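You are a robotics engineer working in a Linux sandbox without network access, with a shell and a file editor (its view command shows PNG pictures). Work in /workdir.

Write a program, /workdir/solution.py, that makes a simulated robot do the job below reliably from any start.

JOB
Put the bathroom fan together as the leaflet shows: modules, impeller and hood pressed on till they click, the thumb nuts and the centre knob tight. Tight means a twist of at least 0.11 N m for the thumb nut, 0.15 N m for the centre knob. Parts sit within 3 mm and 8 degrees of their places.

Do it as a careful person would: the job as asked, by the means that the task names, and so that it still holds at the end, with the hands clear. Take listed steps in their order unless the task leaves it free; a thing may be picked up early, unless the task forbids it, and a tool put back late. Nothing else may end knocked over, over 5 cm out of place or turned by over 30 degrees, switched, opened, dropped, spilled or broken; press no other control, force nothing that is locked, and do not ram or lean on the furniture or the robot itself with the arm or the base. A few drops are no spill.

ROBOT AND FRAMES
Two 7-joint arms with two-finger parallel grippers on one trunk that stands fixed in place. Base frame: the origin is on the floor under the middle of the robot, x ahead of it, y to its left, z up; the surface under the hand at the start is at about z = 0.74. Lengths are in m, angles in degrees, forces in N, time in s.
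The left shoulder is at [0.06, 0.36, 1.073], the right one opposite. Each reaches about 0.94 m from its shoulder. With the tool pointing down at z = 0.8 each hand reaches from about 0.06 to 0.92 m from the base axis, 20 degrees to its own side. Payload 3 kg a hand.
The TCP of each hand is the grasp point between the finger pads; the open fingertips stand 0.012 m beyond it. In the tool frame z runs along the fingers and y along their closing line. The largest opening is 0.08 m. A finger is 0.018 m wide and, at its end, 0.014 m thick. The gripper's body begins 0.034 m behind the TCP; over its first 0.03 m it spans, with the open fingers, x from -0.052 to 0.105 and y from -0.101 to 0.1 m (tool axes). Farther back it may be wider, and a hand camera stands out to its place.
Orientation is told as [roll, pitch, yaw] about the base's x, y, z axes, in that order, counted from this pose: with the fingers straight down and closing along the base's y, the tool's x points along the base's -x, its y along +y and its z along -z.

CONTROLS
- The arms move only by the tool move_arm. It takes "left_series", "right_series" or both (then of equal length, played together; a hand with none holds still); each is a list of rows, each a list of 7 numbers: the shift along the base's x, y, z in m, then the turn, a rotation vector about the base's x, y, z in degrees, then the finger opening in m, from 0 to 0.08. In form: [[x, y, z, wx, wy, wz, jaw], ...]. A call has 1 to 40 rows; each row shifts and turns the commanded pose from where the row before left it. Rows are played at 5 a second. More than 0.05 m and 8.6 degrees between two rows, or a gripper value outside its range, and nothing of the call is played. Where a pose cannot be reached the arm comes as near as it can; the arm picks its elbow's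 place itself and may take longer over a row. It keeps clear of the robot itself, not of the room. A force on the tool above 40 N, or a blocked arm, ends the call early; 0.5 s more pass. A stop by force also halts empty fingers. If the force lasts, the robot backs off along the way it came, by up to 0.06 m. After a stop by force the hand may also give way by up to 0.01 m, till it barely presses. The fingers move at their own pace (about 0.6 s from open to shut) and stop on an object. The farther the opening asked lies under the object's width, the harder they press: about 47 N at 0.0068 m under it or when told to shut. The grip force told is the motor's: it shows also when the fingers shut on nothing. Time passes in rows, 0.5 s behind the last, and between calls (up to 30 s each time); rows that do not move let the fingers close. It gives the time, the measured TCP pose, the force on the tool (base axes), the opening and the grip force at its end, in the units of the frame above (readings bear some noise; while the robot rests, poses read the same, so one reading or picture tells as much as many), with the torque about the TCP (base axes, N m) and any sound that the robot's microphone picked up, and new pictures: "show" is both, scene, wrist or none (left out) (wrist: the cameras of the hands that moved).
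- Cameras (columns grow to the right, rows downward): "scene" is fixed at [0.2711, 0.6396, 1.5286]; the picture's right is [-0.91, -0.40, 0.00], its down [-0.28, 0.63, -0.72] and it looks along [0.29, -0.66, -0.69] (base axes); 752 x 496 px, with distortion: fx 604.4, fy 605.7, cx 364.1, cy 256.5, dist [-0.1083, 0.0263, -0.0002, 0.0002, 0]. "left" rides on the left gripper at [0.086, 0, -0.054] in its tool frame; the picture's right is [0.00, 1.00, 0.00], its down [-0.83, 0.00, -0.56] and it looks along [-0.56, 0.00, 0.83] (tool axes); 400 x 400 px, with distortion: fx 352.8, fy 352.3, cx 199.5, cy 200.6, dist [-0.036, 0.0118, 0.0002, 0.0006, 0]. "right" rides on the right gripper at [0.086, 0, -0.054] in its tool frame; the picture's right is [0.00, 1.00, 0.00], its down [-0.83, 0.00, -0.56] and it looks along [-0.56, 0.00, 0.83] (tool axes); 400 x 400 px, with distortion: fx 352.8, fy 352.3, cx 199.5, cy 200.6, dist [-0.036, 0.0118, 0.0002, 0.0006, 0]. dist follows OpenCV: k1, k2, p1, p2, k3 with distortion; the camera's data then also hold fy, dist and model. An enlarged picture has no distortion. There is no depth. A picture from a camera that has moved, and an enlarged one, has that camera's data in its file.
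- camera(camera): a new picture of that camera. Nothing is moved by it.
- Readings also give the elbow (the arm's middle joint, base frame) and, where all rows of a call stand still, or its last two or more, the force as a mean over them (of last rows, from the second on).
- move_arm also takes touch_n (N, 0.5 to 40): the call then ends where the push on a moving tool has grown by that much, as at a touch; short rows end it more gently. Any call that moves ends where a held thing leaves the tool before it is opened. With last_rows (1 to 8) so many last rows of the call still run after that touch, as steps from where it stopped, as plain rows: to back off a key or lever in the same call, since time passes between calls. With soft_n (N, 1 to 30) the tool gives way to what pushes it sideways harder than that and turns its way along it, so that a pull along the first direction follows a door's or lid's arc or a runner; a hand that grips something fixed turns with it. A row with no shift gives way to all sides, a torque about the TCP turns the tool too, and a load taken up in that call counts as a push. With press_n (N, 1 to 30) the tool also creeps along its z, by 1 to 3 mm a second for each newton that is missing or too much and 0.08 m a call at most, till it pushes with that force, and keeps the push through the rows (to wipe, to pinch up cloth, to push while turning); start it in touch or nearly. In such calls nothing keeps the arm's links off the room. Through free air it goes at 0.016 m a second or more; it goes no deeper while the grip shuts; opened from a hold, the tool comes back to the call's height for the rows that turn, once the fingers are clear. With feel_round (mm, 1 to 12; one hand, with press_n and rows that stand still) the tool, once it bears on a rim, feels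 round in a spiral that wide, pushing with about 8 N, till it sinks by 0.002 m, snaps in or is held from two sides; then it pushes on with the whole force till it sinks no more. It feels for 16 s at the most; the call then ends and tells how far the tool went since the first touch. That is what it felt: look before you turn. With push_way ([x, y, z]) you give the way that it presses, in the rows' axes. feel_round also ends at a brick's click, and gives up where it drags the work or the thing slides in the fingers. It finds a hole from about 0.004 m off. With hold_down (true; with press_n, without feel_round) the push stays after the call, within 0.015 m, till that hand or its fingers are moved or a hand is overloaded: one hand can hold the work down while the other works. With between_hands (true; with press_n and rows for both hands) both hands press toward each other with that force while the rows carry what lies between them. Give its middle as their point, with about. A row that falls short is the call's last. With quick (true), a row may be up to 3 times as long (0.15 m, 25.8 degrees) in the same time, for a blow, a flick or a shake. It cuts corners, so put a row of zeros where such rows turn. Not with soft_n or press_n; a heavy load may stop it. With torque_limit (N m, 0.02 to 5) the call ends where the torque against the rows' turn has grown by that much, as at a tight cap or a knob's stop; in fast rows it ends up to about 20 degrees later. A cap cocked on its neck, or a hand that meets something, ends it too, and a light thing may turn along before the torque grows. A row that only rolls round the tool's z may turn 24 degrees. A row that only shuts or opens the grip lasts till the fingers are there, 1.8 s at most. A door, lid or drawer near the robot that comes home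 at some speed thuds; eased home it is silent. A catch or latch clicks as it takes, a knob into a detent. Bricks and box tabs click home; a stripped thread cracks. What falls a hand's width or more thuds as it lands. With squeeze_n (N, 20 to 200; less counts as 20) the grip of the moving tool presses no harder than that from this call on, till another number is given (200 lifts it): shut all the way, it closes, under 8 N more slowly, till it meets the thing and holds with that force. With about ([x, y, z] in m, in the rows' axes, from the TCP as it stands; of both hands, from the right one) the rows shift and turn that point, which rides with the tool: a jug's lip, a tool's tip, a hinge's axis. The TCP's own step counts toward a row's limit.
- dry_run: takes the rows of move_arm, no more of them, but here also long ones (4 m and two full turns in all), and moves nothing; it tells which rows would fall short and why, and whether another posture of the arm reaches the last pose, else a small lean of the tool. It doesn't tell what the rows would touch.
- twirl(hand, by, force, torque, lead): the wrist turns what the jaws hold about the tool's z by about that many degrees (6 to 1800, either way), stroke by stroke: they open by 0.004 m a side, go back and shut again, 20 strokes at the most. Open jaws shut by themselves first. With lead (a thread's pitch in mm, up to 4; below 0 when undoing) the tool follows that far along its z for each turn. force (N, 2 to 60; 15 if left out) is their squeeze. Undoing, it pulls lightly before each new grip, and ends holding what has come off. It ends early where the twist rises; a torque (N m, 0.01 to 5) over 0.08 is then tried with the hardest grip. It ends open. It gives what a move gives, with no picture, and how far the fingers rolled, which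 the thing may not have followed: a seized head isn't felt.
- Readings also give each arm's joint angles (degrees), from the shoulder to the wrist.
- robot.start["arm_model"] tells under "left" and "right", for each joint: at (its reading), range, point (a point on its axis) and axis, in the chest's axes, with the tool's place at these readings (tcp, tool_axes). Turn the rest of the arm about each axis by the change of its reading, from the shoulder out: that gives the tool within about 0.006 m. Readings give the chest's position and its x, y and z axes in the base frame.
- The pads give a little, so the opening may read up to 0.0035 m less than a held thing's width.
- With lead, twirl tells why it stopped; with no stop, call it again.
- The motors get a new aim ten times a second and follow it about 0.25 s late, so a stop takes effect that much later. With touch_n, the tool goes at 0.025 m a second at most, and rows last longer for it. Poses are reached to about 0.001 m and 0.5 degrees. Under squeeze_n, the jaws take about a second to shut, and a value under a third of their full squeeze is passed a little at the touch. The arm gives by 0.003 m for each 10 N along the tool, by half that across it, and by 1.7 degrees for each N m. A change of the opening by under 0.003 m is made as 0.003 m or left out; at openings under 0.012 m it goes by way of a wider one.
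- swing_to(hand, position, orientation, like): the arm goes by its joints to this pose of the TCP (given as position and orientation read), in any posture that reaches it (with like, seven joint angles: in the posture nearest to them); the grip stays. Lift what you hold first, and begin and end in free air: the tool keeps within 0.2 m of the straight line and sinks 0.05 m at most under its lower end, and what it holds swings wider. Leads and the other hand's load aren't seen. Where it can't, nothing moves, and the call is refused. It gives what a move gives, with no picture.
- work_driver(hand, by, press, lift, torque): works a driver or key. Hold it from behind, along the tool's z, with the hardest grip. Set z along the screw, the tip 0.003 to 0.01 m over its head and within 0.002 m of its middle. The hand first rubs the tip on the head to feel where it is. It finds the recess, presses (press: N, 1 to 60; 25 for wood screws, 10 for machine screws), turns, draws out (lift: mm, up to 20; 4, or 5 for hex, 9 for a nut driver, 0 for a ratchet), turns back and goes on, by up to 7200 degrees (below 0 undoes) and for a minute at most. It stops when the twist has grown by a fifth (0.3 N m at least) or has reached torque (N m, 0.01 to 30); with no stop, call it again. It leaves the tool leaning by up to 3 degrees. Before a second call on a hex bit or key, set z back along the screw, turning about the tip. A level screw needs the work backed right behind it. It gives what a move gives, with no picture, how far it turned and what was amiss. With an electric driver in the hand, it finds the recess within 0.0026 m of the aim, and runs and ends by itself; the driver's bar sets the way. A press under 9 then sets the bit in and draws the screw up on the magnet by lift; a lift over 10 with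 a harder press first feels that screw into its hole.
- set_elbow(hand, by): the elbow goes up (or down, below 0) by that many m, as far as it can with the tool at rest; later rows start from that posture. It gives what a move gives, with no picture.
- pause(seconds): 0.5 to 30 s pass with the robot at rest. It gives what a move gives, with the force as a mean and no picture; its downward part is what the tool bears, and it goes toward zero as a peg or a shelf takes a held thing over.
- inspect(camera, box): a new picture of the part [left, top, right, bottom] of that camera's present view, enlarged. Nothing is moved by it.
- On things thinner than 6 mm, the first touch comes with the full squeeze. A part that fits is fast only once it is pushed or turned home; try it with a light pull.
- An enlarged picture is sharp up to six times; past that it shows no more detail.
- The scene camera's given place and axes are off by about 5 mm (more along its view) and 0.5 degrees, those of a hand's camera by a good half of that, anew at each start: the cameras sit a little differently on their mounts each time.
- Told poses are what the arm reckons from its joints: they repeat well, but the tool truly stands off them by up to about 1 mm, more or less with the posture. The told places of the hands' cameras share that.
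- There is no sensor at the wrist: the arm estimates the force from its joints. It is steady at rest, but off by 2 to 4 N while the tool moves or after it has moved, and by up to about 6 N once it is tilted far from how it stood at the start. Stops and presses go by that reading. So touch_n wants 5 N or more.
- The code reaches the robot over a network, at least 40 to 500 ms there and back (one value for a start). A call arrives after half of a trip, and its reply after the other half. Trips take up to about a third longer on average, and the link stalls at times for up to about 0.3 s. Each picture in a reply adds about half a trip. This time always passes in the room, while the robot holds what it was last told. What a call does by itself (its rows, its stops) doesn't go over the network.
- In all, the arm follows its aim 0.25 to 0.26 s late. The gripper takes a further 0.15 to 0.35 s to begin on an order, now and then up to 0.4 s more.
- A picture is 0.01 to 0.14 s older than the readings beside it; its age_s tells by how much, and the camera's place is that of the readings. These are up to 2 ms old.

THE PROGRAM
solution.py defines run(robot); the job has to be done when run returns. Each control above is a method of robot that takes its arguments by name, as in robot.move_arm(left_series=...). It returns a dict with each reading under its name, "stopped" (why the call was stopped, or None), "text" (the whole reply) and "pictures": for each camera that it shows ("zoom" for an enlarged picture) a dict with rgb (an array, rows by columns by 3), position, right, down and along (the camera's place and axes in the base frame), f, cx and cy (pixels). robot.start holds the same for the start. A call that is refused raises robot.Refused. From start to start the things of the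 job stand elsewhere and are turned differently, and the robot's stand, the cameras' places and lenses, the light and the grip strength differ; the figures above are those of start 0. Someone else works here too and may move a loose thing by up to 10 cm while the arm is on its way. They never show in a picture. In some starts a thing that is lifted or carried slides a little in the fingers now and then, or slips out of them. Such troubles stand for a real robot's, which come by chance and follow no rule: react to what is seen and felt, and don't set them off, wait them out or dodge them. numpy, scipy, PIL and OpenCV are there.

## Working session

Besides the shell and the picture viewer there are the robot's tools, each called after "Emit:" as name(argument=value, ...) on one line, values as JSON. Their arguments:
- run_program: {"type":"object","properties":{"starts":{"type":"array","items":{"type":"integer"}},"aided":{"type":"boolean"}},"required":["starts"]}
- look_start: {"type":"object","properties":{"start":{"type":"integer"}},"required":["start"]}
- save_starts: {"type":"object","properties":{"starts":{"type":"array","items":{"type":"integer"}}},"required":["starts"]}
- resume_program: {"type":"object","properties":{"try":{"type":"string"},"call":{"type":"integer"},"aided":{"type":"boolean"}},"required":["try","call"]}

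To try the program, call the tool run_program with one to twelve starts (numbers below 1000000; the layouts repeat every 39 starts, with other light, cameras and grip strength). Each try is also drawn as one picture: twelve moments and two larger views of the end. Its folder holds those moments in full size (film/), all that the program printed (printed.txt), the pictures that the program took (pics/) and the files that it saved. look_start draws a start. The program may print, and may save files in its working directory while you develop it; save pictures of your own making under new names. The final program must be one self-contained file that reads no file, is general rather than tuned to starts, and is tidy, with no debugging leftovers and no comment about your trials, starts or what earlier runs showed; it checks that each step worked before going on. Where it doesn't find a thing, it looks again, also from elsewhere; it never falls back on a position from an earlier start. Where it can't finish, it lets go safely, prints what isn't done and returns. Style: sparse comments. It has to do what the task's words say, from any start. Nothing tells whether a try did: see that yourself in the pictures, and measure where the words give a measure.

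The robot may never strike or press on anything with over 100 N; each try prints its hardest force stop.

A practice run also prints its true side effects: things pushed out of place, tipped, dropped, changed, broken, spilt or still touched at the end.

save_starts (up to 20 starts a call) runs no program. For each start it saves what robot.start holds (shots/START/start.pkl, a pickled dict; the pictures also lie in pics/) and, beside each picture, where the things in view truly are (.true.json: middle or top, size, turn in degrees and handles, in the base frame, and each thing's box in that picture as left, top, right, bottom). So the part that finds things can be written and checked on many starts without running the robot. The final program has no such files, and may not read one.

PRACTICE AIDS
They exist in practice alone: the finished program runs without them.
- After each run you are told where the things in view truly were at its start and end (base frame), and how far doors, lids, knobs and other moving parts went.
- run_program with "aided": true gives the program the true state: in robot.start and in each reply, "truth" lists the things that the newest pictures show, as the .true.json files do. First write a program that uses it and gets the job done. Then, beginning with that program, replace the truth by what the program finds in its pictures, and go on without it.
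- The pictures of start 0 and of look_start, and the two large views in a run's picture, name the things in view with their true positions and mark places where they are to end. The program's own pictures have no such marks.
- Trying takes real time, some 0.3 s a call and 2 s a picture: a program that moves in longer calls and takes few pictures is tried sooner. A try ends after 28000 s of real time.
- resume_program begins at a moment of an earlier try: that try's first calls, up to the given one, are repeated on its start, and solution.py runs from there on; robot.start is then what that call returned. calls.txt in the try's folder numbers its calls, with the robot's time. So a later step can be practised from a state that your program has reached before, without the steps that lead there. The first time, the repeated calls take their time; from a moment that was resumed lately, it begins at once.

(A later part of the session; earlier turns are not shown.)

```bash
cd /workdir; cat dev/src/50_plan.py dev/src/60_bench.py
```

```text
# ---------------------------------------------------------------- where the hands can go

@dataclass(eq=False)
class Thing:
    kind: Kind
    pose: np.ndarray
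    mounted: bool = False

    @property
    def middle(self):
        return place(self.pose, self.kind.shape.middle * Z)

    @property
    def corners(self):
        return place(self.pose, self.kind.shape.corners)

    @property
    def outline(self):
        ring = cv2.convexHull(self.corners[:, :2].astype(np.float32))[:, 0]
        sides = zip(ring, np.roll(ring, 1, 0))
        return np.vstack([np.linspace(a, b, int(norm(b - a) / 12) + 1, endpoint=False) for a, b in sides])


CELL, CORNER, CELLS = 2.0, np.array([100, -900]), np.array([600, 900])


def cells(points):
    return np.stack([(points[..., k] - CORNER[k]) / CELL for k in (0, 1)], -1).astype(np.float32)


def read(values, points):
    """What a map of the table holds at some points."""
    rows = cells(points).reshape(len(points), -1, 2)
    return cv2.remap(values, rows, None, cv2.INTER_NEAREST).reshape(points.shape[:-1])


def solids(things):
    return [place(thing.pose, solid) for thing in things for solid in thing.kind.shape.solids]


def chart(bodies):
    """A map of the table with the height of the highest solid at each place."""
    heights = np.zeros(CELLS[::-1], np.float32)
    for solid in sorted(bodies, key=lambda solid: solid[:, 2].max()):
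        cv2.fillConvexPoly(heights, cv2.convexHull(cells(solid).round().astype(np.int32)), float(solid[:, 2].max()))
    return heights


def distances(marked):
    return cv2.distanceTransform((~marked).astype(np.uint8), cv2.DIST_L2, 5) * CELL


class Relief:
    """The heights of some things, also widened by margins."""

    def __init__(self, things):
        disc = cv2.getStructuringElement(cv2.MORPH_ELLIPSE, (7, 7))
        self.wide = {0: chart(solids(things))}
        for narrow, margin in ((0, 6), (6, 12), (12, 60)):
            self.wide[margin] = cv2.dilate(self.wide[narrow], disc, iterations=(margin - narrow) // 6)

    def clearance(self, points, margin):
        return (points[..., 2] - read(self.wide[margin], points)).min(-1)

    def under_forearm(self, arm, poses):
        wrist = arm.wrist(poses)
        return self.clearance(wrist[:, None] + (arm.shoulder - wrist)[:, None] * [[0], [0.1], [0.2]], 60) - 55

    def costs(self, arm, poses, opening):
        """How awkward some hand poses are; infinite for those that are out of reach or in something."""
        stretch, swing = arm.stretch(poses), np.abs(arm.yaw(poses) - arm.middle_yaw(poses))
        across = -arm.sign * poses[:, 1, 3]
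        cost = (lean(poses @ DOWN) / 7) ** 2 + excess(stretch, 670) / 2 + swing / 60 + excess(across, 60) / 10
        cost[(stretch > STRETCH) | (swing > SWING) | (across > 240)] = np.inf
        left = np.isfinite(cost)
        if not left.any():
            return cost
        tips, body = (place_all(poses[left], points) for points in (np.vstack(fingers(opening)), BODY))
        outer = place_all(poses[left], np.vstack(fingers(opening + 12)))
        hit = (self.clearance(tips, 0) < 0.5) | (self.clearance(body, 6) < 4) | (self.under_forearm(arm, poses[left]) < 0)
        cost[left] += np.where(hit, np.inf, 12 * (self.clearance(outer, 6) < 0.5) + 12 * (self.clearance(body, 12) < 9))
        return cost

    def lift(self, arm, poses):
        """By how much some poses have to rise for the hand and its load to pass over everything."""
        points = [BODY, *fingers(max(arm.jaw, arm.gap))]
        if arm.load:
            corners = arm.load.kind.shape.corners
            points.append(place(arm.hold, lattice(*zip(corners.min(0), corners.max(0)), 14)))
        return 14 - min(self.clearance(place_all(poses, np.vstack(points)), 12).min(),
                        self.under_forearm(arm, poses).min())


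def tilted(point, yaws, tilts=(-52, -46, -40, -33, -26, *range(-20, 21, 5), 26, 33)):
    """Hand poses whose fingertips reach down to a point."""
    return np.array([tool(*point[:2], point[2] + spoke(abs(tilt)) @ (12, 9, 0), yaw, tilt)
                     for yaw in yaws for tilt in tilts])


def grasps(thing):
    """Groups of hand poses that hold a thing, each with the width between the fingers."""
    kind, pose = thing.kind, thing.pose
    upright = lean(pose) < 45
    if upright and kind.widths[0] == kind.widths[1]:
        return [(tilted(place(pose, Z * (kind.grip - 12)), range(0, 360, 10)), kind.widths[0])]
    groups = []
    for k, width in enumerate(kind.widths):
        if abs(pose[2, k]) < 0.3:
            point = place(pose, Z * (kind.grip - 12))
            if not upright:
                point = place(pose, Z * kind.widths[2] * (0.5 if k == 2 else 0.87))
                point[2] = max(point[2] - 6.5, thing.corners[:, 2].min() + 1.5)
            groups.append((tilted(point, heading(pose[:3, k]) + np.array([90, -90])), width))
    return groups


def turns(pose, kind, period=None):
    """A pose in each of the turns that make no difference."""
    return np.array([spun(pose, a, pose[:3, 3]) for a in range(0, 360, period or kind.period or 15)])

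# ---------------------------------------------------------------- finding, picking and carrying

Plan = namedtuple("Plan", "cost thing arm grasp width goal")
VANTAGES = ((520, 320), (520, -320), (660, 60), (660, -60), (430, 150), (430, -150), (690, 450), (690, -450))


class Bench:
    """The two arms and what is known of the things on the table."""

    def __init__(self, robot):
        self.arms = Arm(robot, "left"), Arm(robot, "right")
        self.arm = None
        self.things = []
        self.shunned = []
        self.inland = None

    def all_of(self, kind):
        return [thing for thing in self.things if thing.kind is kind]

    def others(self, but):
        return [thing for thing in self.things if thing is not but]

    def arm_for(self, point):
        return min(self.arms, key=lambda arm: apart(arm.shoulder, point))

    def use(self, arm):
        if self.arm not in (arm, None):
            self.park()
        self.arm = arm

    def park(self):
        self.travel(tool(430, 450 * self.arm.sign, 380))

    def travel(self, goal):
        """Goes up as far as needed, across, and down."""
        arm = self.arm
        path = np.array([arm.aim, *arm.between(arm.aim, goal, 14)])
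        relief = Relief(self.others(arm.load))
        height = relief.lift(arm, np.array([arm.drawn_in(level(pose, 150)) for pose in path])) + 150
        path = [arm.drawn_in(level(pose, max(pose[2, 3], height))) for pose in path]
        rise = arm.between(arm.aim, path[0], 30)
        self.follow(*rise, *rise[-1:], *path[3:-1:3], path[-1], path[-1], *arm.between(path[-1], goal, 25))

    def follow(self, *poses, **options):
        try:
            self.arm.go(*poses, **options)
        except Trouble:
            self.shunned.append(poses[-1])
            raise

    def rise(self, by=60):
        self.arm.go(self.arm.drawn_in(shift(z=by) @ self.arm.aim), pace=30)

    # -------- looking

    def look(self, point=None, radius=None, but=None):
        arm = self.arm
        blockers = [(thing.kind.shape, thing.pose) for thing in self.others(but)]
        return View(arm.picture(point, radius), arm.mount, [*blockers, (Shape(*fingers(arm.gap)), arm.pose)])

    def look_at(self, thing, margin):
        return self.look(thing.middle, thing.kind.shape.radius + margin, thing)

    def viewpoints(self, point, distance, tilts):
        """Free hand poses that have a point in the middle of the picture, the handiest first."""
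        poses = [tool(0, 0, 0, yaw, tilt) for yaw in range(0, 360, 15) for tilt in tilts]
        poses = np.array([shift(*(point - place(pose @ CAMERA, Z * distance))) @ pose for pose in poses])
        cost = Relief(self.others(self.arm.load)).costs(self.arm, shift(z=-20) @ poses, 80)
        cost[self.arm.stretch(poses) > STRETCH - 10] = np.inf
        return poses[np.argsort(cost)[:np.isfinite(cost).sum()]]

    def overlook(self, point, distance):
        poses = self.viewpoints(point, distance, (-15, 0, 15))
        if not len(poses):
            raise Trouble("there is no place to look from")
        self.travel(poses[0])

    def see(self, thing, reach=8):
        """Measures a resting thing anew. Tells whether it is still there."""
        angles = range(-6, 7, 3) if thing.kind.period or lean(thing.pose) > 45 else [0]
        poses = [spun(thing.pose, a, thing.middle) for a in angles]
        found = settle(self.look_at(thing, reach + 4), thing.kind, poses, reach)
        if found.support < 0.4 or found.seen < 12:
            return False
        thing.pose = found.pose
        return True

    def identify(self, kind, spot, reach=22):
        """The thing of a kind that lies about a spot, if there is one."""
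        view = self.look(spot + kind.shape.middle * Z, kind.shape.radius + reach)
        fits = []
        for rest in kind.rests:
            period = kind.period if lean(rest) < 45 else 360
            for sector in np.array_split(np.arange(0, period or 1, 7.5), 4 if period == 360 else 1):
                fits.append(settle(view, kind, [flat(*spot, a) @ rest for a in sector], reach))
        best = max(fits, key=lambda found: found.support * found.seen / (found.seen + 10))
        return Thing(kind, best.pose) if best.support > 0.5 and best.seen > 0.08 * len(kind.edges) else None

    def missing(self, kinds):
        return [kind for kind in kinds if len(self.all_of(kind)) < kind.count]

    def scan(self, kinds):
        view = self.look()
        for kind in self.missing(kinds):
            if kind is LEAFLET:
                self.find_leaflet(view)
                continue
            for spot in candidates(view, kind, kind.count + 1):
                thing = self.missing([kind]) and self.identify(kind, spot)
                if thing and not read(chart(solids(self.things)), thing.middle[None])[0]:
                    self.things.append(thing)
                    view.blockers.append((kind.shape, thing.pose))

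    def find_leaflet(self, view):
        for plate in self.all_of(PLATE):
            if abs(self.arm.at[1]) < 100:
                found = settle(view, LEAFLET, [flat(*plate.middle[:2] + (290, 0), 0, a) for a in range(-24, 25, 6)], 170)
                if found.support > 0.55:
                    self.things.append(Thing(LEAFLET, found.pose))

    def gather(self, kinds):
        """Looks from one place after another till all things of some kinds are found."""
        for yaw, height in ((0, 430), (-45, 380), (45, 380)):
            for x, y in sorted(VANTAGES, key=lambda at: at[1] * self.arm.sign < 0):
                if self.missing(kinds):
                    self.use(self.arm_for(np.array([x, y, 0])))
                    self.travel(self.arm.drawn_in(tool(x, y, height, yaw, -14)))
                    self.scan(kinds)
        if self.missing(kinds):
            raise Trouble("cannot find the " + ", ".join(kind.name for kind in self.missing(kinds)))

    def seek(self, thing):
        """Finds a thing that is no longer where it was."""
        self.things.remove(thing)
        self.overlook(thing.middle * (1, 1, 0), 380)
        self.scan([thing.kind])
        self.gather([thing.kind])

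    def calibrate(self, plate):
        arm = self.arm
        poses = self.viewpoints(plate.middle, 270, (0, 12))
        yaws, views = arm.yaw(poses) - arm.yaw(poses[0]), []
        for wanted in np.linspace(max(yaws.min(), -90), min(yaws.max(), 90), 4):
            self.travel(poses[np.argmin(np.abs(yaws - wanted) + np.arange(len(poses)) / 2)])
            views.append(self.look_at(plate, 0))
        mount, pose, miss = calibrate(views, PLATE, plate.pose, arm.mount)
        if miss > 0.6:
            raise Trouble(f"the {arm.side} camera's views do not agree")
        arm.mount, plate.pose = mount, pose

    def survey(self):
        for arm in self.arms[::-1]:
            self.use(arm)
        self.gather(LANDMARKS)
        for arm in sorted(self.arms, key=lambda arm: arm is not self.arm):
            self.use(arm)
            self.calibrate(self.all_of(PLATE)[0])
        self.gather(KINDS)
        self.inland = distances(chart([np.vstack([thing.corners for thing in self.things])]) == 0)

    # -------- planning

    def dislike(self, poses):
        """An extra cost for hand poses like those that have failed."""
        cost = np.zeros(len(poses))
        for bad in self.shunned:
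            cost += 40 * ((apart(poses[:, :3, 3], bad[:3, 3]) < 25) & (norm(poses[:, :3, :3] - bad[:3, :3], axis=(1, 2)) < 0.6))
        return cost

    def plan(self, thing, goals, extra=0.0, most_tilt=60):
        """The handiest way to take a thing to one of some poses, or None."""
        before, after, best = Relief(self.things), Relief(self.others(thing)), None
        for arm, (poses, width) in itertools.product(self.arms, grasps(thing)):
            picks = before.costs(arm, poses, width + 12) + self.dislike(poses) + 3 * (arm is not self.arm)
            for k in np.argsort(picks):
                if picks[k] >= (best.cost if best else np.inf):
                    break
                ends = goals @ inv(thing.pose) @ poses[k]
                if lean(ends[0] @ DOWN) > most_tilt:
                    continue
                cost = picks[k] + after.costs(arm, ends, width + 8) + self.dislike(ends) + extra
                cost += np.abs(arm.yaw(ends) - arm.yaw(poses[k])) / 90
                if cost.min() < (best.cost if best else np.inf):
                    best = Plan(cost.min(), thing, arm, poses[k], width, goals[cost.argmin()])
        return best

    def open_places(self, thing, rest, towards, avoid=()):
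        """Poses on free parts of the table, where the arm that works at a point reaches well, and their costs."""
        spots = block(range(300, 900, 10), range(-600, 600, 10), [0])
        radius = apart(thing.corners, thing.middle).max()
        room = read(distances(chart([*solids(self.others(thing)), *avoid]) > 0), spots) - radius
        cost = excess(70, room) + apart(spots, thing.middle) / 20
        cost += excess(apart(spots, self.arm_for(towards).shoulder), 680) / 2
        cost[(room < 12) | (read(self.inland, spots) < radius)] = np.inf
        goals, costs = [], []
        while len(goals) < 8 * 24 and np.isfinite(cost.min()):
            spot = spots[cost.argmin()]
            goals += [flat(*spot, a) @ rest for a in range(0, 360, 15)]
            costs += [cost.min()] * 24
            cost[apart(spots, spot) < 70] = np.inf
        if not goals:
            raise Trouble(f"there is no room to put the {thing.kind.name} down")
        return np.array(goals), np.array(costs)

    # -------- handling

    def take_hold(self, plan):
        """Grips a thing. Gives False if it turns out to lie otherwise than was planned for."""
        thing, kind, planned = plan.thing, plan.thing.kind, plan.thing.pose
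        self.use(plan.arm)
        arm = self.arm
        arm.jaw = plan.width + 12
        self.travel(shift(z=55) @ plan.grasp)
        if not self.see(thing):
            self.seek(thing)
            return False
        grasp = thing.pose @ inv(planned) @ plan.grasp
        if apart(grasp[:3, 3], plan.grasp[:3, 3]) > 5:
            return False
        self.follow(shift(z=55) @ grasp, grasp, touch_n=12)
        arm.grip(0, squeeze_n=kind.squeeze)
        if not -5 < arm.gap - plan.width < 2:
            raise Trouble(f"the fingers did not close on the {kind.name}")
        view = self.look_at(thing, 6)
        found = fit(view, kind, thing.pose, (2, 2, 0.05, 0, 0, 2 if kind.period else 0), 3.0)
        if found.support < 0.3 or apart(found.pose[:3, 3], thing.pose[:3, 3]) > 4:
            raise Trouble(f"the {kind.name} is not between the fingers as it should be")
        thing.pose = found.pose
        arm.load, arm.hold, arm.width = thing, inv(arm.pose) @ thing.pose, plan.width
        arm.bias = inv(self.fit_load(view).pose) @ thing.pose
        return True

    def fit_load(self, view):
        """The held thing's pose, allowing for the ways in which it can slide between the pads."""
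        arm, thing = self.arm, self.arm.load
        frame = flat(*arm.at, heading(arm.pose[:3, 1]) - 90)
        return fit(view, thing.kind, thing.pose, (2, 0.3, 2, 0.2, 2, 2 if thing.kind.period else 0), 4.0, frame)

    def see_load(self):
        arm, thing = self.arm, self.arm.load
        found = self.fit_load(self.look_at(thing, 8))
        if found.support < 0.3 or arm.gap < arm.width - 6:
            raise Trouble(f"the {thing.kind.name} has slipped")
        thing.pose = found.pose @ arm.bias
        arm.hold = inv(arm.pose) @ thing.pose

    def let_go(self):
        arm = self.arm
        arm.play([arm.pose])
        arm.load = None
        arm.grip(arm.width + 8)
        self.rise()

    def put_down(self, goal):
        arm, thing = self.arm, self.arm.load
        self.travel(shift(z=20) @ goal @ inv(arm.hold))
        self.see_load()
        arm.feel(shift(z=-4) @ goal @ inv(arm.hold), 5)
        if arm.gap < arm.width - 6 or thing.pose[2, 3] > goal[2, 3] + 8:
            raise Trouble(f"the {thing.kind.name} did not come down on the table")
        self.let_go()
        thing.pose = goal
        if not self.see(thing):
            self.seek(thing)

    def ferry(self, thing, towards, avoid=()):
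        """Takes a thing to a better place: upright if it can, else turned so that it can be stood up next."""
        plan = self.plan(thing, *self.open_places(thing, np.eye(4), towards, avoid))
        if not plan and lean(thing.pose) > 45:
            goals, costs = self.open_places(thing, shift(*-thing.middle[:2]) @ thing.pose, towards, avoid)
            holds = [(inv(thing.pose) @ pose, width) for poses, width in grasps(thing) for pose in poses]
            relief = Relief(self.others(thing))
            after = [relief.costs(arm, goals @ hold, width + 30) for hold, width in holds for arm in self.arms
                     if place(hold, BODY)[:, 2].min() > 4]
            plan = self.plan(thing, goals, costs + np.min([np.full(len(goals), 500), *after], 0))
        if not plan:
            raise Trouble(f"the {thing.kind.name} cannot be reached")
        if self.take_hold(plan):
            self.put_down(plan.goal)
```

```bash
cd /workdir; cat dev/src/70_job.py; cat dev/dbg.py
```

```text
# ---------------------------------------------------------------- the job

@dataclass(eq=False)
class Seat:
    """Where a part goes on the back plate. The heights are those of its underside."""
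    kind: Kind
    at: tuple
    entry: float            # where it may first touch
    home: float
    play: float = 3.0       # how far above home it rests once it has gone in
    clicks: bool = False
    twist: float = 0.0      # N m to turn it home with
    part: Thing = None
    done: bool = False


def leaflet_order():
    middle = (0, 0)
    return [*(Seat(BUSH, stud[:2], 37, 10) for stud in STUDS),
            Seat(MOTOR, middle, 27, 9.2),
            *(Seat(NUT, stud[:2], 37, 23, 7.5, twist=0.2) for stud in STUDS),
            Seat(HUMIDITY, SOCKETS[HUMIDITY.name], 14, 5, 7.5, True),
            Seat(TIMER, SOCKETS[TIMER.name], 14, 5, 7.5, True),
            Seat(CAPACITOR, SOCKETS[CAPACITOR.name], 16, 4),
            Seat(IMPELLER, middle, 67, 48, 6, True),
            Seat(HOOD, middle, 20, 4, 6, True),
            Seat(MAT, middle, 126, 82),
            Seat(DISC, middle, 126, 101, 6),
            Seat(KNOB, middle, 126, 114, 9, twist=0.25)]


class Job(Bench):
    def __init__(self, robot):
        super().__init__(robot)
        self.seats = leaflet_order()

    @property
    def plate(self):
        return self.all_of(PLATE)[0]

    def goal(self, seat):
        return self.plate.pose @ shift(*seat.at, seat.home)

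    # -------- the back plate

    def move_fan(self, change):
        for thing in self.things:
            if thing.mounted or thing.kind is PLATE:
                thing.pose = change @ thing.pose

    def locate(self):
        """Measures where the fan stands, by its hood once that is on. Tells whether it has stayed put."""
        outside = next((hood for hood in self.all_of(HOOD) if hood.mounted), self.plate)
        before = outside.pose
        stayed = self.see(outside, 6)
        if not stayed:
            self.overlook(outside.middle, 400)
            poses = [spun(before, a, outside.middle) for a in range(-42, 43, 6)]
            found = settle(self.look_at(outside, 110), outside.kind, poses, 115)
            if found.support < 0.4:
                raise Trouble("cannot find the fan")
            outside.pose = found.pose
        change, outside.pose = level(outside.pose, before[2, 3]) @ inv(before), before
        self.move_fan(change)
        return stayed

    def work_spot(self):
        """The best shift of the plate for reaching it and turning the nuts, and what lies in its way."""
        pose, steps = self.plate.pose, block(range(-300, 301, 10), range(-250, 251, 10), [0])
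        loose = [thing for thing in self.others(self.plate) if not thing.mounted]
        studs, middles = place(pose, STUDS) + steps[:, None], pose[:3, 3] + steps
        sockets = place(pose, [(*at, 0) for at in SOCKETS.values()]) + steps[:, None]
        left, right = (arm.shoulder for arm in self.arms)
        lack = np.max([np.minimum(apart(studs, left), apart(studs, right)).max(1) - 770,
                       apart(sockets, left).max(1) - 810, apart(middles, right) - 780,
                       114 - read(distances(chart(solids(loose)) > 65), studs).min(1)], 0)
        if lack[len(steps) // 2] <= 0:
            return 0 * X, []
        cost = norm(steps, axis=1) / 10 + 2 * excess(lack, -15) + 100 * excess(lack, -4)
        cost += 2 * excess(62, read(self.inland, middles))
        track, crossed = steps[:, None, None] * np.linspace(0, 1, 12)[:, None, None] @ pose[:3, :3], []
        for thing in loose:
            x, y = ((thing.outline - pose[:2, 3]) @ pose[:2, :2]).T
            gaps = np.maximum(np.abs(x - track[..., 0]), np.abs(y - track[..., 1])).min(-1) - 91
            crossed.append(gaps.min(1) < np.minimum(10, gaps[:, 0] - 1))
            cost += crossed[-1] * (1e6 if thing.kind in LANDMARKS else 35)
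        best = cost.argmin()
        return steps[best], [thing for thing, hit in zip(loose, crossed) if hit[best]]

    def plan_slide(self, step):
        """The handiest pinch on the plate's rim for sliding it."""
        pose, fan = self.plate.pose, Relief(self.things)
        rest = Relief([thing for thing in self.others(self.plate) if not thing.mounted])
        sides = [pose @ turn(z=a) for a in range(0, 360, 90)]
        poses = np.vstack([tilted(place(side, (83.2, along, 8)), heading(side[:3, 0]) + np.array([90, -90]), (-20, 0, 20))
                           for side in sides for along in range(-60, 61, 15)])
        plans = []
        for arm in self.arms:
            cost = fan.costs(arm, poses, 16) + self.dislike(poses)
            cost += np.max([rest.costs(arm, shift(*step * part) @ poses, 3) for part in np.linspace(0, 1, 8)], 0)
            plans.append(Plan(cost.min(), self.plate, arm, poses[cost.argmin()], 3, shift(*step)))
        return min(plans, key=lambda plan: plan.cost)

    def slide(self, step):
        plan, planned = self.plan_slide(step), self.plate.pose
        if np.isinf(plan.cost):
            raise Trouble("the back plate cannot be slid")
        self.use(plan.arm)
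        arm = self.arm
        arm.jaw, arm.width = 16, 8
        self.travel(shift(z=70) @ plan.grasp)
        if self.locate():
            grasp = self.plate.pose @ inv(planned) @ plan.grasp
            self.follow(shift(z=70) @ grasp, grasp, touch_n=12)
            arm.grip(0, squeeze_n=200)
            start = arm.pose
            arm.play(arm.between(arm.aim, plan.goal @ arm.aim, 12))
            self.move_fan(shift(*(arm.at - start[:3, 3])[:2]))
            self.let_go()
            self.locate()

    def make_room(self):
        for _ in range(12):
            step, in_the_way = self.work_spot()
            if in_the_way:
                corners = self.plate.corners
                self.ferry(in_the_way[0], self.plate.middle + step, [np.vstack([corners, corners + step])])
            elif step.any():
                self.slide(step)
            else:
                return

    # -------- putting parts on

    def press(self, force, rest):
        """Pushes down in steps, giving way sideways, till it pushes with a force or something clicks."""
        arm = self.arm
        for _ in range(10):
            push = arm.force - rest
            if push[2] > force - 2 or arm.heard:
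                return
            down = 0.3 * min(10, force - push[2])
            step = push * (0.12, 0.12, 0) - down * (Z + 0.25 * spoke(heading(arm.at - arm.shoulder)))
            if not arm.play([shift(*step) @ arm.aim]):
                return

    def fetch(self, seat):
        """Picks up a part for a seat. Gives the turn in which it is to go on."""
        for _ in range(8):
            self.gather([seat.kind])
            goal, loose = self.goal(seat), [thing for thing in self.all_of(seat.kind) if not thing.mounted]
            plans = [plan for thing in loose if (plan := self.plan(thing, turns(goal, seat.kind), most_tilt=26))]
            if not plans:
                self.ferry(min(loose, key=lambda thing: apart(thing.middle, goal[:3, 3])), goal[:3, 3])
                continue
            plan = min(plans, key=lambda plan: plan.cost)
            if seat.kind.shape.radius > 45:
                self.use(plan.arm)
                self.overlook(goal[:3, 3], 260)
                if not self.locate():
                    continue
            if self.take_hold(plan):
                return inv(goal) @ plan.goal
        raise Trouble(f"cannot get hold of the {seat.kind.name}")

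    def insert(self, seat, spin):
        arm, thing = self.arm, self.arm.load

        def hand(offset, z):
            return shift(*offset[:2], z - seat.home) @ self.goal(seat) @ spin @ inv(arm.hold)

        for offset in (0 * X, 0 * X, *2 * spoke(np.arange(0, 360, 60))):
            self.travel(hand(offset, seat.entry + 30))
            while seat.kind.shape.radius <= 45 and not self.locate():
                self.travel(hand(offset, seat.entry + 30))
            self.see_load()
            self.follow(hand(offset, seat.entry + 25))
            rest, arm.heard = arm.force, ""
            arm.feel(hand(offset, seat.home - 4))
            if arm.gap < arm.width - 6:
                raise Trouble(f"the {thing.kind.name} has slipped")
            if thing.pose[2, 3] < seat.home + seat.play:
                break
        else:
            raise Trouble(f"the {thing.kind.name} does not go on")
        self.press(46 if seat.clicks else 10, rest)
        if seat.clicks and not arm.heard:
            raise Trouble(f"the {thing.kind.name} has not clicked")
        self.let_go()
        thing.pose = level(self.goal(seat) @ spin, max(thing.pose[2, 3], seat.home))

    def check(self, thing, seat):
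        """Measures a part on its seat."""
        self.locate()
        found = fit(self.look_at(thing, 6), thing.kind, thing.pose, (0.7, 0.7, 2, 0.3, 0.3, 1), 3.0)
        error = found.pose[:3, 3] - self.goal(seat)[:3, 3]
        if found.support < 0.3 or norm(error[:2]) > 3 or error[2] > (2.5 if seat.clicks else seat.play):
            raise Trouble(f"the {thing.kind.name} does not sit as it should")
        thing.pose = found.pose

    def install(self, seat):
        if not all(other.done for other in self.seats if other.kind is NUT):
            self.make_room()
        if not seat.part:
            spin = self.fetch(seat)
            thing = self.arm.load
            self.insert(seat, spin)
            thing.mounted = True
            try:
                self.check(thing, seat)
            except Trouble:
                thing.mounted = False
                raise
            seat.part = thing
        if seat.twist:
            self.screw(seat)
        seat.done = True

    # -------- screwing

    def stroke(self, seat, angle, pace):
        """Grips a nut or knob, presses on it and turns it. Gives the angle turned and whether it resisted."""
        arm, thing = self.arm, seat.part
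        grasp = tool(*self.goal(seat)[:2, 3], thing.pose[2, 3] + thing.kind.grip + 3)
        start = arm.middle_yaw(grasp) + angle / 2
        arm.roll(start - arm.yaw(arm.aim), 24)
        self.follow(spun(grasp, start, grasp[:3, 3]), pace=15)
        rest, arm.heard = arm.force, ""
        arm.grip(0, squeeze_n=200)
        if not -5 < arm.gap - arm.width < 2:
            raise Trouble(f"the fingers did not close on the {thing.kind.name}")
        self.press(14, rest)
        resisted = not arm.roll(-angle, pace, torque_limit=seat.twist)
        turned = start - arm.yaw(arm.pose)
        arm.play([arm.pose])
        arm.grip(arm.width + 6)
        thing.pose = level(thing.pose, max(seat.home, thing.pose[2, 3] - 0.8 * turned / 360))
        return turned, resisted

    def screw(self, seat):
        thing = seat.part
        self.use(self.arm_for(thing.middle))
        arm = self.arm
        arm.width = thing.kind.widths[0]
        arm.jaw = arm.width + 6
        above = tool(*thing.middle[:2], thing.pose[2, 3] + 75)
        self.travel(spun(above, arm.middle_yaw(above), thing.middle))
        self.locate()
        total, proofs = 0, 0
        while proofs < 3:
            if total > 4000:
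                raise Trouble(f"the {thing.kind.name} does not get tight")
            turned, resisted = self.stroke(seat, *((24, 4) if proofs else (288, 24 if total < 1500 else 12)))
            total, proofs = total + turned, proofs + 1 if resisted else 0
        self.rise()
        self.check(thing, seat)

    # -------- when something has gone wrong

    def recover(self):
        arm, thing = self.arm, self.arm.load
        if thing and arm.gap > arm.width - 6:
            self.rise(40)
            goals, costs = self.open_places(thing, np.eye(4), self.plate.middle)
            costs += Relief(self.others(thing)).costs(arm, goals @ inv(arm.hold), arm.width + 8)
            self.put_down(goals[costs.argmin()])
            return
        arm.load = None
        arm.grip(min(80, max(arm.jaw, arm.gap + 8)))
        self.rise()
        if thing:
            self.seek(thing)

    def assemble(self):
        self.survey()
        for seat in self.seats:
            for attempt in range(6):
                try:
                    if attempt:
                        self.recover()
                    self.install(seat)
                    break
                except Trouble as trouble:
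                    print(trouble)
            else:
                raise Trouble("giving up")


def run(robot):
    job = Job(robot)
    try:
        job.assemble()
    except Trouble as trouble:
        print(trouble)
    job.park()
    print("not done:", [seat.kind.name for seat in job.seats if not seat.done])


# ======================================== DEV ONLY
import functools, traceback, pickle, time
np.set_printoptions(suppress=True,precision=1,linewidth=200)
_LOG=open('log.txt','w'); _ST=dict(t=0,truth=[],n=0,depth=0,pic=0,full=None)
def _log(*a): print(f"{_ST['t']:6.1f} #{_ST['n']}",' '*_ST['depth'],*a,file=_LOG,flush=True)
def _fmt(p): return f"{np.round(p[:3,3],1)} y{heading(p[:3,0]):.0f} l{lean(p):.0f}"
def _hand(a,p): return f"{a.side[0]}{np.round(p[:3,3],1)} y{a.yaw(p):.0f} t{lean(p@DOWN):.0f}"
def _true(kind,pose):
    c=[t for t in _ST['truth'] if t['name'].replace('fan ','')==kind.name]
    if not c or kind is LEAFLET: return ''
    m=place(pose,kind.shape.middle*Z); t=min(c,key=lambda t:norm(np.array(t['centre'])*1000-TABLE-m)); q=np.array(t['centre'])*1000-TABLE
    if kind is MOTOR: q=q-14*spoke(t['yaw']+90)
    if 'module' in kind.name: m=place(pose,(0,0,18))
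    return f"err{np.round(m-q,1)} tilt{t['tilt']}"
class _Robot:
    def __init__(s,r): s.r=r; s.start=r.start; s.Refused=r.Refused
    def __getattr__(s,n):
        def f(**k):
            r=getattr(s.r,n)(**k); _ST['n']+=1; _ST['t']=r.get('clock',_ST['t'])
            if r.get('pictures'): _ST['pic']+=1
            if r.get('truth'): _ST['truth']=r['truth']
            x=[l[:130] for l in r['text'].split('\n') if n=='move_arm' and not l.startswith(('left_','right_','chest','clock')) and 'allow a turn' not in l]
            if x: _log('  >',x)
            return r
        return f
_fit=fit
def fit(view,kind,pose,*a,**k):
    f=_fit(view,kind,pose,*a,**k); _ST['last']=(view,kind,f); _ST.setdefault('fits',[]).append((view,kind,f)); return f
def _draw(tag,view,kind,f):
    im=view.image.clip(0,255).astype(np.uint8)
    for u in visible(view,kind,f.pose)[1]: cv2.circle(im,tuple((u*16).astype(int)),12,(255,0,0),-1,cv2.LINE_AA,4)
    cv2.putText(im,f"{_ST['n']} {tag} {f.support:.2f}/{f.seen}",(3,14),0,.5,(255,255,0),1)
    cv2.imwrite(f"x_{_ST['n']:04d}_{tag}_{kind.name.split()[-1]}.jpg",im[...,::-1])
def _wrap(cls,name,pre=None,post=None,fits=False):
    g=getattr(cls,name)
    def f(s,*a,**k):
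        if pre: _log(name,pre(s,*a,**k))
        _ST['depth']+=1
        if fits: _ST['fits']=[]
        try: r=g(s,*a,**k)
        except Trouble as e: _log('!!',name,e); raise
        finally:
            _ST['depth']-=1
            if fits and _ST['fits']:
                v,kd,ft=max(_ST['fits'],key=lambda q:q[2].support) if name=='identify' else _ST['fits'][-1]
                _log(name,kd.name,f"{ft.support:.2f}/{ft.seen}",_fmt(ft.pose),_true(kd,ft.pose)); _draw(name,v,kd,ft); _ST['fits']=[]
        if post: _log(name,post(s,r,*a,**k))
        return r
    setattr(cls,name,f)
_wrap(Bench,'see',fits=True); _wrap(Bench,'identify',fits=True); _wrap(Bench,'find_leaflet',fits=True)
_wrap(Bench,'see_load',fits=True,post=lambda s,r:f"hold {s.arm.hold[:3,3]} lean {lean(s.arm.load.pose):.1f} gap {s.arm.gap:.1f} {_true(s.arm.load.kind,s.arm.load.pose)}")
_wrap(Bench,'take_hold',lambda s,p:f"{p.thing.kind.name} {_hand(p.arm,p.grasp)} cost {p.cost:.0f}",lambda s,r,p:f"{r} hold {s.arm.hold[:3,3]} bias {s.arm.bias[:3,3]} {lean(s.arm.bias):.1f} gap {s.arm.gap:.1f}" if r else r,True)
_wrap(Bench,'calibrate',post=lambda s,r,p:f"{s.arm.side} {s.arm.mount[:3,3]} {rotvec(s.arm.mount).round(2).tolist()} {_fmt(p.pose)} {_true(PLATE,p.pose)}")
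_wrap(Bench,'put_down',lambda s,g:_hand(s.arm,g@inv(s.arm.hold))); _wrap(Bench,'seek',lambda s,t:t.kind.name); _wrap(Bench,'scan',lambda s,k:_hand(s.arm,s.arm.pose))
_wrap(Job,'install',lambda s,t:'======== '+t.kind.name); _wrap(Job,'slide',lambda s,t:t); _wrap(Job,'recover',lambda s:'RECOVER'); _wrap(Job,'check',fits=True)
_wrap(Job,'insert',lambda s,t,sp:_hand(s.arm,s.goal(t)@sp@inv(s.arm.hold)))
_wrap(Arm,'feel',post=lambda s,r,*a:f"{r} z {s.at[2]:.1f} part {s.load.pose[2,3] if s.load else 0:.1f} F{s.force} gap {s.gap:.1f}")
_wrap(Job,'press',post=lambda s,r,f,rest:f"z {s.arm.at[2]:.1f} part {s.arm.load.pose[2,3] if s.arm.load else 0:.1f} F{s.arm.force-rest} gap {s.arm.gap:.1f} {s.arm.heard}")
_wrap(Job,'stroke',post=lambda s,r,*a:f"{r[0]:.0f} {r[1]} {s.arm.at}")
_roll=Arm.roll
def _r(s,angle,pace,**o):
    r=_roll(s,angle,pace,**o)
    if o: _log('roll',round(angle),pace,r,f"z {s.at[2]:.1f} F{s.force} T {s.twist} gap {s.gap:.1f}")
    return r
Arm.roll=_r
_run=run
def run(robot):
    try: _run(_Robot(robot))
    except BaseException: _log(traceback.format_exc()); raise
    finally: _log('pictures',_ST['pic'],'cpu',time.process_time())
```

```bash
cd /workdir; ls runs/028_start5 | head -8; wc -l runs/028_start5/log.txt; sed -n 148,330p runs/028_start5/log.txt | cut -c1-150
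```

```text
calls.txt
film
film.png
log.txt
pics
printed.txt
solution.py
x_0004_identify_plate.jpg
422 runs/028_start5/log.txt
 221.7 #196   take_hold thumb nut 1.00/61 [633.2 369.3   0.3] y0 l2 err[-1.   0.4  0.3] tilt0
 221.7 #196   take_hold True hold [-0.2 -0.2 14.5] bias [-0.   0.  -0.2] 2.0 gap 18.7
 221.7 #196   insert l[614.1 -28.2  37.5] y-39 t0
 225.4 #198    see back plate 0.99/169 [558.7 -28.8  -0. ] y-90 l0 err[-1.3 -0.8  0.5] tilt0
 225.4 #199    see_load thumb nut 0.90/67 [613.9 -29.   66.9] y1 l2 err[-1.2 -0.9 -0.1] tilt0
 225.4 #199    see_load hold [-0.3 -0.8 14.7] lean 0.1 gap 18.7 err[-1.1 -1.  -0.3] tilt0
 228.7 #201       > ["stopped in row 1 (left hand): the force on the tool changed by as much as was asked; the commanded pose now lies on the row's li
 228.7 #201    feel True z 42.0 part 27.3 F[ 0.3 -0.3  0.2] gap 18.4
 230.2 #203    press z 42.0 part 27.3 F[-0.4 -0.4  8.5] gap 18.4 
 232.8 #207    see back plate 0.98/175 [558.6 -28.7   0. ] y-89 l0 err[-1.4 -0.7  0.5] tilt0
 232.8 #208   check thumb nut 0.91/82 [613.8 -28.   28.3] y0 l0 err[-1.2  0.   0.3] tilt0
 241.3 #211   see back plate 0.96/164 [559.  -29.2  -0. ] y-89 l0 err[-1.  -1.2  0.5] tilt0
 248.1 #217    press z 45.7 part 0.0 F[-1.2 -0.5 13. ] gap 17.5 
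 251.1 #218    roll -288 24 True z 45.0 F[-1.  -3.5 12.4] T 0.05 gap 17.5
 253.3 #220   stroke 288 False [614.6 -29.1  44.5]
 260.7 #226    press z 44.8 part 0.0 F[ 0.3  0.9 12.9] gap 18.5 
 264.0 #227    roll -288 24 True z 44.5 F[-0.4 -3.2 11.2] T 0.02 gap 18.5
 266.0 #229   stroke 288 False [614.7 -29.   44.4]
 273.2 #235    press z 43.6 part 0.0 F[ 0.9 -1.4 13.6] gap 17.6 
 276.6 #236    roll -288 24 True z 42.7 F[ 2.5 -1.1 10.8] T 0.06 gap 17.6
 278.5 #238   stroke 288 False [614.9 -29.1  42.6]
 285.5 #244    press z 44.0 part 0.0 F[ 0.4  0.  13.8] gap 18.5 
 286.9 #245      > ['stopped in row 4 (right hand): the torque grew by the amount asked; the commanded pose is now the measured one']
 286.9 #245    roll -288 24 False z 43.8 F[-2.1 -2.4  0.6] T 0.02 gap 18.5
 289.1 #247   stroke 66 True [613.9 -27.9  43.1]
 294.6 #253    press z 43.1 part 0.0 F[-1.7 -1.5 13.5] gap 17.8 
 296.3 #254    roll -24 4 True z 42.9 F[-4.5 -2.  13.8] T 0.03 gap 17.6
 298.2 #256   stroke 24 False [614.6 -29.2  42.7]
 305.1 #263    press z 42.5 part 0.0 F[ 0.  -0.3 13.2] gap 18.9 
 308.1 #264    roll -288 24 True z 41.8 F[ 1.3 -0.2 10.6] T 0.12 gap 18.9
 310.0 #266   stroke 288 False [615.1 -29.1  41.7]
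 318.1 #273    press z 42.2 part 0.0 F[ 1.1 -1.1 12.7] gap 17.6 
 321.1 #274    roll -288 24 True z 41.3 F[-1.4 -1.4 12.7] T 0.11 gap 17.6
 323.3 #276   stroke 288 False [614.5 -29.8  41.3]
 331.4 #283    press z 41.5 part 0.0 F[ 0.9 -0.7 13.4] gap 18.7 
 332.9 #284      > ['stopped in row 4 (right hand): the torque grew by the amount asked; the commanded pose is now the measured one']
 332.9 #284    roll -288 12 False z 41.4 F[ 0.4 -1.   1.2] T 0.08 gap 18.7
 334.8 #286   stroke 34 True [614.5 -28.8  41.4]
 341.3 #293    press z 42.6 part 0.0 F[-0.1 -1.2 13.1] gap 17.8 
 343.1 #294    roll -24 4 True z 42.5 F[-1.3 -2.2 14.3] T -0.09 gap 17.5
 345.0 #296   stroke 24 False [614.6 -28.8  42.5]
 351.7 #303    press z 42.3 part 0.0 F[-0.1 -0.6 15.2] gap 18.7 
 360.7 #304    roll -288 12 True z 41.7 F[ 1.   0.6 12. ] T -0.11 gap 18.5
 362.6 #306   stroke 288 False [614.3 -28.   41.6]
 369.8 #312    press z 41.0 part 0.0 F[ 1.3 -0.9 12.2] gap 17.8 
 376.6 #313      > ['stopped in row 24 (right hand): the torque grew by the amount asked; the commanded pose is now the measured one']
 376.6 #313    roll -288 12 False z 39.9 F[-1.4 -1.6  1.3] T 0.12 gap 17.6
 378.5 #315   stroke 262 True [614.5 -28.9  39.9]
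 385.2 #322    press z 41.2 part 0.0 F[-1.   0.2 13.3] gap 17.6 
 386.8 #323      > ['stopped in row 4 (right hand): the torque grew by the amount asked; the commanded pose is now the measured one']
 386.8 #323    roll -24 4 False z 41.2 F[ 1.  -2.3  0. ] T -0.1 gap 17.5
 389.2 #325   stroke 13 True [613.7 -28.2  41.2]
 394.9 #332    press z 40.5 part 0.0 F[ 0.3 -0.9 12.9] gap 18.5 
 396.3 #333      > ['stopped in row 4 (right hand): the torque grew by the amount asked; the commanded pose is now the measured one']
 396.3 #333    roll -24 4 False z 39.5 F[-0.4  1.6  1.2] T 0.07 gap 17.6
 398.0 #335   stroke 10 True [614.5 -28.7  39.5]
 398.9 #337    see back plate 0.96/157 [559.4 -33.1  -0. ] y-86 l0 err[-0.6 -1.1  0.5] tilt0
 398.9 #338   check thumb nut 0.58/88 [614.2 -28.6  23.1] y4 l0 err[-0.8 -0.6  0.1] tilt0
 398.9 #338  install ======== thumb nut
 398.9 #338   take_hold thumb nut r[364.4 -12.9  14. ] y90 t0 cost 0
 402.8 #340    see thumb nut 0.93/83 [364.6 -13.    0. ] y0 l0 err[-0.4  0.   0. ] tilt0
 407.4 #343   take_hold thumb nut 0.89/71 [364.1 -13.1   0.3] y-0 l2 err[-0.9 -0.3  0.3] tilt0
 407.4 #343   take_hold True hold [ 0.2  0.6 14. ] bias [ 0.   0.1 -0.3] 1.9 gap 19.1
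 407.4 #343   insert r[529.   12.4  37. ] y79 t0
 410.2 #345    see back plate 0.96/196 [559.3 -32.8   0. ] y-86 l0 err[-0.7 -0.8  0.5] tilt0
 410.2 #346    see_load thumb nut 0.94/71 [528.3  11.8  67.3] y-10 l2 err[-0.7 -0.5  0.3] tilt0
 410.2 #346    see_load hold [-0.   0.7 14. ] lean 0.3 gap 19.1 err[-0.7 -0.1 -0. ] tilt0
 413.6 #348       > ["stopped in row 1 (right hand): the force on the tool changed by as much as was asked; the commanded pose now lies on the row's l
 413.6 #348    feel True z 41.4 part 27.4 F[ 1.8 -0.8  3.1] gap 19.1
 415.1 #350    press z 41.3 part 27.3 F[ 0.1 -1.4  8.1] gap 19.1 
 418.2 #354    see back plate 0.94/201 [559.3 -32.9  -0. ] y-86 l0 err[-0.7 -0.9  0.5] tilt0
 418.2 #355   check thumb nut 0.92/83 [528.3  12.7  28.3] y-11 l0 err[-0.7 -0.3  0.3] tilt0
 426.9 #358   see back plate 0.99/258 [559.  -32.9   0. ] y-86 l0 err[-1.  -0.9  0.5] tilt0
 433.6 #364    press z 44.5 part 0.0 F[ 0.8 -1.6 12.3] gap 17.8 
 436.5 #365    roll -288 24 True z 43.7 F[ 3.1 -0.1  7.7] T 0.05 gap 17.6
 438.7 #367   stroke 288 False [528.9  12.4  43.8]
 445.9 #373    press z 45.0 part 0.0 F[-0.2  0.1 13.6] gap 18.5 
 450.1 #374    roll -288 24 True z 44.6 F[ 0.8  1.9 11.6] T 0.04 gap 18.5
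 452.1 #376   stroke 288 False [528.1  12.9  44.5]
 459.2 #382    press z 44.4 part 0.0 F[-0.1  0.  14.1] gap 18.2 
 464.5 #383    roll -288 24 True z 43.9 F[-0.3  1.2  8.4] T -0.17 gap 17.5
 466.9 #385   stroke 288 False [528.   12.8  43.9]
 473.6 #390    press z 42.6 part 0.0 F[-1.8  1.1 12.6] gap 18.7 
 474.6 #391      > ['stopped in row 3 (left hand): the torque grew by the amount asked; the commanded pose is now the measured one']
 474.6 #391    roll -288 24 False z 42.6 F[-0.7 -0.3 -0.2] T -0.06 gap 18.7
 477.0 #393   stroke 28 True [527.7  13.1  42.6]
 482.0 #398    press z 43.5 part 0.0 F[-3.6  1.3 12.6] gap 17.5 
 484.6 #399    roll -24 4 True z 43.5 F[-3.   1.  12.2] T -0.07 gap 17.5
 486.5 #401   stroke 24 False [527.9  12.6  43.5]
 492.8 #407    press z 43.7 part 0.0 F[-0.3 -2.  13.7] gap 18.5 
 495.7 #408    roll -288 24 True z 43.1 F[ 1.3 -0.5  7.7] T -0.17 gap 18.5
 498.1 #410   stroke 288 False [529.3  11.8  43.1]
 505.1 #416    press z 42.3 part 0.0 F[ 1.  -1.6 12.5] gap 17.6 
 508.0 #417    roll -288 24 True z 41.4 F[ 2.  -1.1  8.2] T -0.05 gap 17.6
 509.9 #419   stroke 288 False [528.5  12.6  41.4]
 517.1 #425    press z 42.2 part 0.0 F[-0.2  0.3 13.8] gap 18.5 
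 519.5 #426      > ['stopped in row 6 (left hand): the torque grew by the amount asked; the commanded pose is now the measured one']
 519.5 #426    roll -288 24 False z 42.1 F[ 0.5  0.9 -0.3] T -0.15 gap 18.5
 521.4 #428   stroke 126 True [528.1  12.6  42. ]
 526.8 #434    press z 41.1 part 0.0 F[-1.   1.5 12.7] gap 18.4 
 527.8 #435      > ['stopped in row 3 (left hand): the torque grew by the amount asked; the commanded pose is now the measured one']
 527.8 #435    roll -24 4 False z 40.7 F[-0.8  1.4  1.4] T -0.2 gap 17.6
 529.7 #437   stroke 4 True [528.4  12.9  40.7]
 534.6 #443    press z 42.0 part 0.0 F[-0.3  1.  13.6] gap 17.6 
 535.7 #444      > ['stopped in row 3 (left hand): the torque grew by the amount asked; the commanded pose is now the measured one']
 535.7 #444    roll -24 4 False z 41.9 F[-0.8  1.2  0.5] T -0.21 gap 17.6
 537.6 #446   stroke 4 True [527.9  12.7  41.8]
 538.6 #448    see back plate 1.00/243 [560.3 -31.6   0. ] y-84 l0 err[-0.7 -0.6  0.5] tilt0
 538.6 #449   check thumb nut 0.79/82 [528.   13.1  24.6] y-9 l0 err[-1.   0.1  0.6] tilt0
 538.6 #449  install ======== thumb nut
 538.6 #449   take_hold thumb nut l[474.7 215.4  14. ] y-70 t0 cost 3
 541.9 #451    see thumb nut 0.89/82 [474.4 215.1   0. ] y0 l0 err[-0.6 -0.9  0. ] tilt0
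 546.5 #454   take_hold thumb nut 0.94/64 [474.  215.4   0.4] y0 l2 err[-1.1 -0.5  0.4] tilt0
 546.5 #454   take_hold True hold [ 0.3 -0.4 13.9] bias [ 0.1 -0.2 -0.4] 2.0 gap 19.1
 546.5 #454   insert l[538.7 -82.2  36.9] y-79 t0
 550.0 #456    see back plate 0.95/187 [560.1 -31.3  -0. ] y-84 l0 err[-0.9 -0.3  0.5] tilt0
 550.0 #457    see_load thumb nut 0.87/70 [538.3 -82.3  67.3] y-9 l2 err[-0.8 -0.1  0.3] tilt0
 550.0 #457    see_load hold [ 0.4 -0.7 14.3] lean 0.2 gap 19.1 err[-0.7 -0.5 -0.1] tilt0
 553.3 #459       > ["stopped in row 1 (left hand): the force on the tool changed by as much as was asked; the commanded pose now lies on the row's li
 553.3 #459    feel True z 41.4 part 27.1 F[ 0.6 -0.8  1. ] gap 19.1
 555.6 #462    press z 41.4 part 27.1 F[ 1.  -0.5  8.9] gap 19.1 
 558.6 #466    see back plate 1.00/197 [560.2 -32.   -0. ] y-84 l0 err[-0.8 -1.   0.5] tilt0
 558.6 #467   check thumb nut 0.96/82 [538.  -81.7  28.2] y-9 l0 err[-1.  -0.7  0.2] tilt0
 567.3 #470   see back plate 0.99/241 [560.2 -31.4   0. ] y-84 l0 err[-0.8 -0.4  0.5] tilt0
 574.0 #476    press z 44.9 part 0.0 F[-0.1 -1.7 12.7] gap 17.6 
 575.5 #477      > ['stopped in row 5 (right hand): the torque grew by the amount asked; the commanded pose is now the measured one']
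 575.5 #477    roll -288 24 False z 44.9 F[-2.  -1.2  1.9] T -0.04 gap 17.6
 577.4 #479   stroke 70 True [537.6 -80.8  44.9]
 582.9 #485    press z 44.6 part 0.0 F[ 0.9 -0.9 12.6] gap 18.7 
 584.7 #486    roll -24 4 True z 44.5 F[-1.7  0.5  9.5] T -0.12 gap 18.7
 587.1 #488   stroke 24 False [538.  -82.3  44.5]
 593.3 #494    press z 44.4 part 0.0 F[-2.  -2.5 14. ] gap 17.8 
 594.5 #495      > ['stopped in row 3 (right hand): the torque grew by the amount asked; the commanded pose is now the measured one']
 594.5 #495    roll -288 24 False z 44.2 F[-0.8 -1.6  1.3] T 0.01 gap 17.6
 596.4 #497   stroke 40 True [538.5 -82.2  44.2]
 601.2 #502    press z 44.6 part 0.0 F[-0.8 -1.9 12.2] gap 17.6 
 602.9 #503    roll -24 4 True z 44.5 F[-2.1 -3.3 10.6] T 0.07 gap 17.6
 604.8 #505   stroke 24 False [538.8 -82.   44.6]
 611.2 #511    press z 44.9 part 0.0 F[ 0.9 -0.6 12.3] gap 18.9 
 616.0 #512    roll -288 24 True z 44.3 F[-0.7 -0.4 14.4] T 0.11 gap 18.9
 618.2 #514   stroke 288 False [538.9 -80.7  44.3]
 625.1 #520    press z 43.8 part 0.0 F[-0.9 -2.2 14.5] gap 17.6 
 628.9 #521    roll -288 24 True z 43.0 F[1.9 0.8 9.3] T 0.07 gap 17.6
 631.1 #523   stroke 288 False [539.7 -81.7  43.1]
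 638.5 #529    press z 43.4 part 0.0 F[ 1.3 -0.5 13.5] gap 18.7 
 639.7 #530      > ['stopped in row 3 (right hand): the torque grew by the amount asked; the commanded pose is now the measured one']
 639.7 #530    roll -288 24 False z 43.1 F[0.6 1.8 0.8] T 0.14 gap 18.7
 641.6 #532   stroke 44 True [538.3 -80.9  43.2]
 647.2 #538    press z 42.6 part 0.0 F[ 0.1 -1.7 12.5] gap 18.9 
 649.0 #539    roll -24 4 True z 42.4 F[-1.   0.7 12.7] T -0.06 gap 18.7
 650.9 #541   stroke 24 False [538.9 -82.6  42.1]
 656.2 #546    press z 43.5 part 0.0 F[-0.8 -0.9 12.5] gap 17.6 
 659.1 #547      > ['stopped in row 8 (right hand): the torque grew by the amount asked; the commanded pose is now the measured one']
 659.1 #547    roll -288 24 False z 43.0 F[-0.7 -3.7  1.8] T 0.05 gap 17.6
 661.2 #549   stroke 142 True [538.5 -80.4  43. ]
 665.6 #554    press z 43.9 part 0.0 F[-1.8  0.4 13.8] gap 17.5 
 668.1 #555    roll -24 4 True z 43.9 F[ 0.9 -0.9 14.3] T 0.04 gap 17.5
 670.0 #557   stroke 24 False [539.  -81.1  43.9]
 676.2 #563    press z 42.3 part 0.0 F[ 0.2 -0.4 13.5] gap 18.9 
 679.9 #564    roll -288 24 True z 41.6 F[-1.8 -0.8 13.3] T -0.04 gap 18.9
 681.9 #566   stroke 288 False [538.4 -82.8  41.6]
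 689.2 #572    press z 42.6 part 0.0 F[-0.3 -1.6 14.2] gap 17.8 
 692.2 #573    roll -288 24 True z 41.4 F[ 0.4  0.6 12.7] T 0.07 gap 17.6
 694.2 #575   stroke 288 False [538.5 -82.2  41.3]
 701.8 #581    press z 41.5 part 0.0 F[ 0.7 -1.7 13.2] gap 18.7 
 707.9 #582    roll -288 12 True z 40.4 F[ 1.6  0.5 12.4] T 0.07 gap 18.7
 709.8 #584   stroke 288 False [538.3 -82.1  40.3]
 717.1 #590    press z 41.0 part 0.0 F[ 0.8  0.4 13.2] gap 18.5 
 722.5 #591    roll -288 12 True z 39.5 F[-0.1  0.7 11.6] T 0.02 gap 17.6
 724.8 #593   stroke 288 False [537.2 -81.6  39.2]
 731.8 #599    press z 41.0 part 0.0 F[-1.  -0.4 14.3] gap 18.5 
 733.0 #600      > ['stopped in row 4 (right hand): the torque grew by the amount asked; the commanded pose is now the measured one']
 733.0 #600    roll -288 12 False z 41.1 F[ 0.7 -0.8 -0.6] T 0.07 gap 18.5
 735.4 #602   stroke 25 True [538.2 -81.8  41. ]
 741.3 #608    press z 40.5 part 0.0 F[-2.  -2.2 13.8] gap 17.6 
 744.2 #609      > ['stopped in row 6 (right hand): the torque grew by the amount asked; the commanded pose is now the measured one']
 744.2 #609    roll -24 4 False z 40.2 F[ 0.2 -1.9  0.7] T -0.12 gap 17.6
 746.1 #611   stroke 21 True [538.2 -82.4  40.2]
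 751.1 #617    press z 39.6 part 0.0 F[ 0.8 -0.2 12.8] gap 18.9 
 752.8 #618    roll -24 4 True z 38.0 F[ 0.1 -0.5  9.9] T 0.11 gap 17.8
 754.8 #620   stroke 23 False [538.2 -81.6  38. ]
 760.1 #625    press z 39.8 part 0.0 F[-1.5 -2.  12.6] gap 18.9 
 761.3 #626      > ['stopped in row 4 (right hand): the torque grew by the amount asked; the commanded pose is now the measured one']
```

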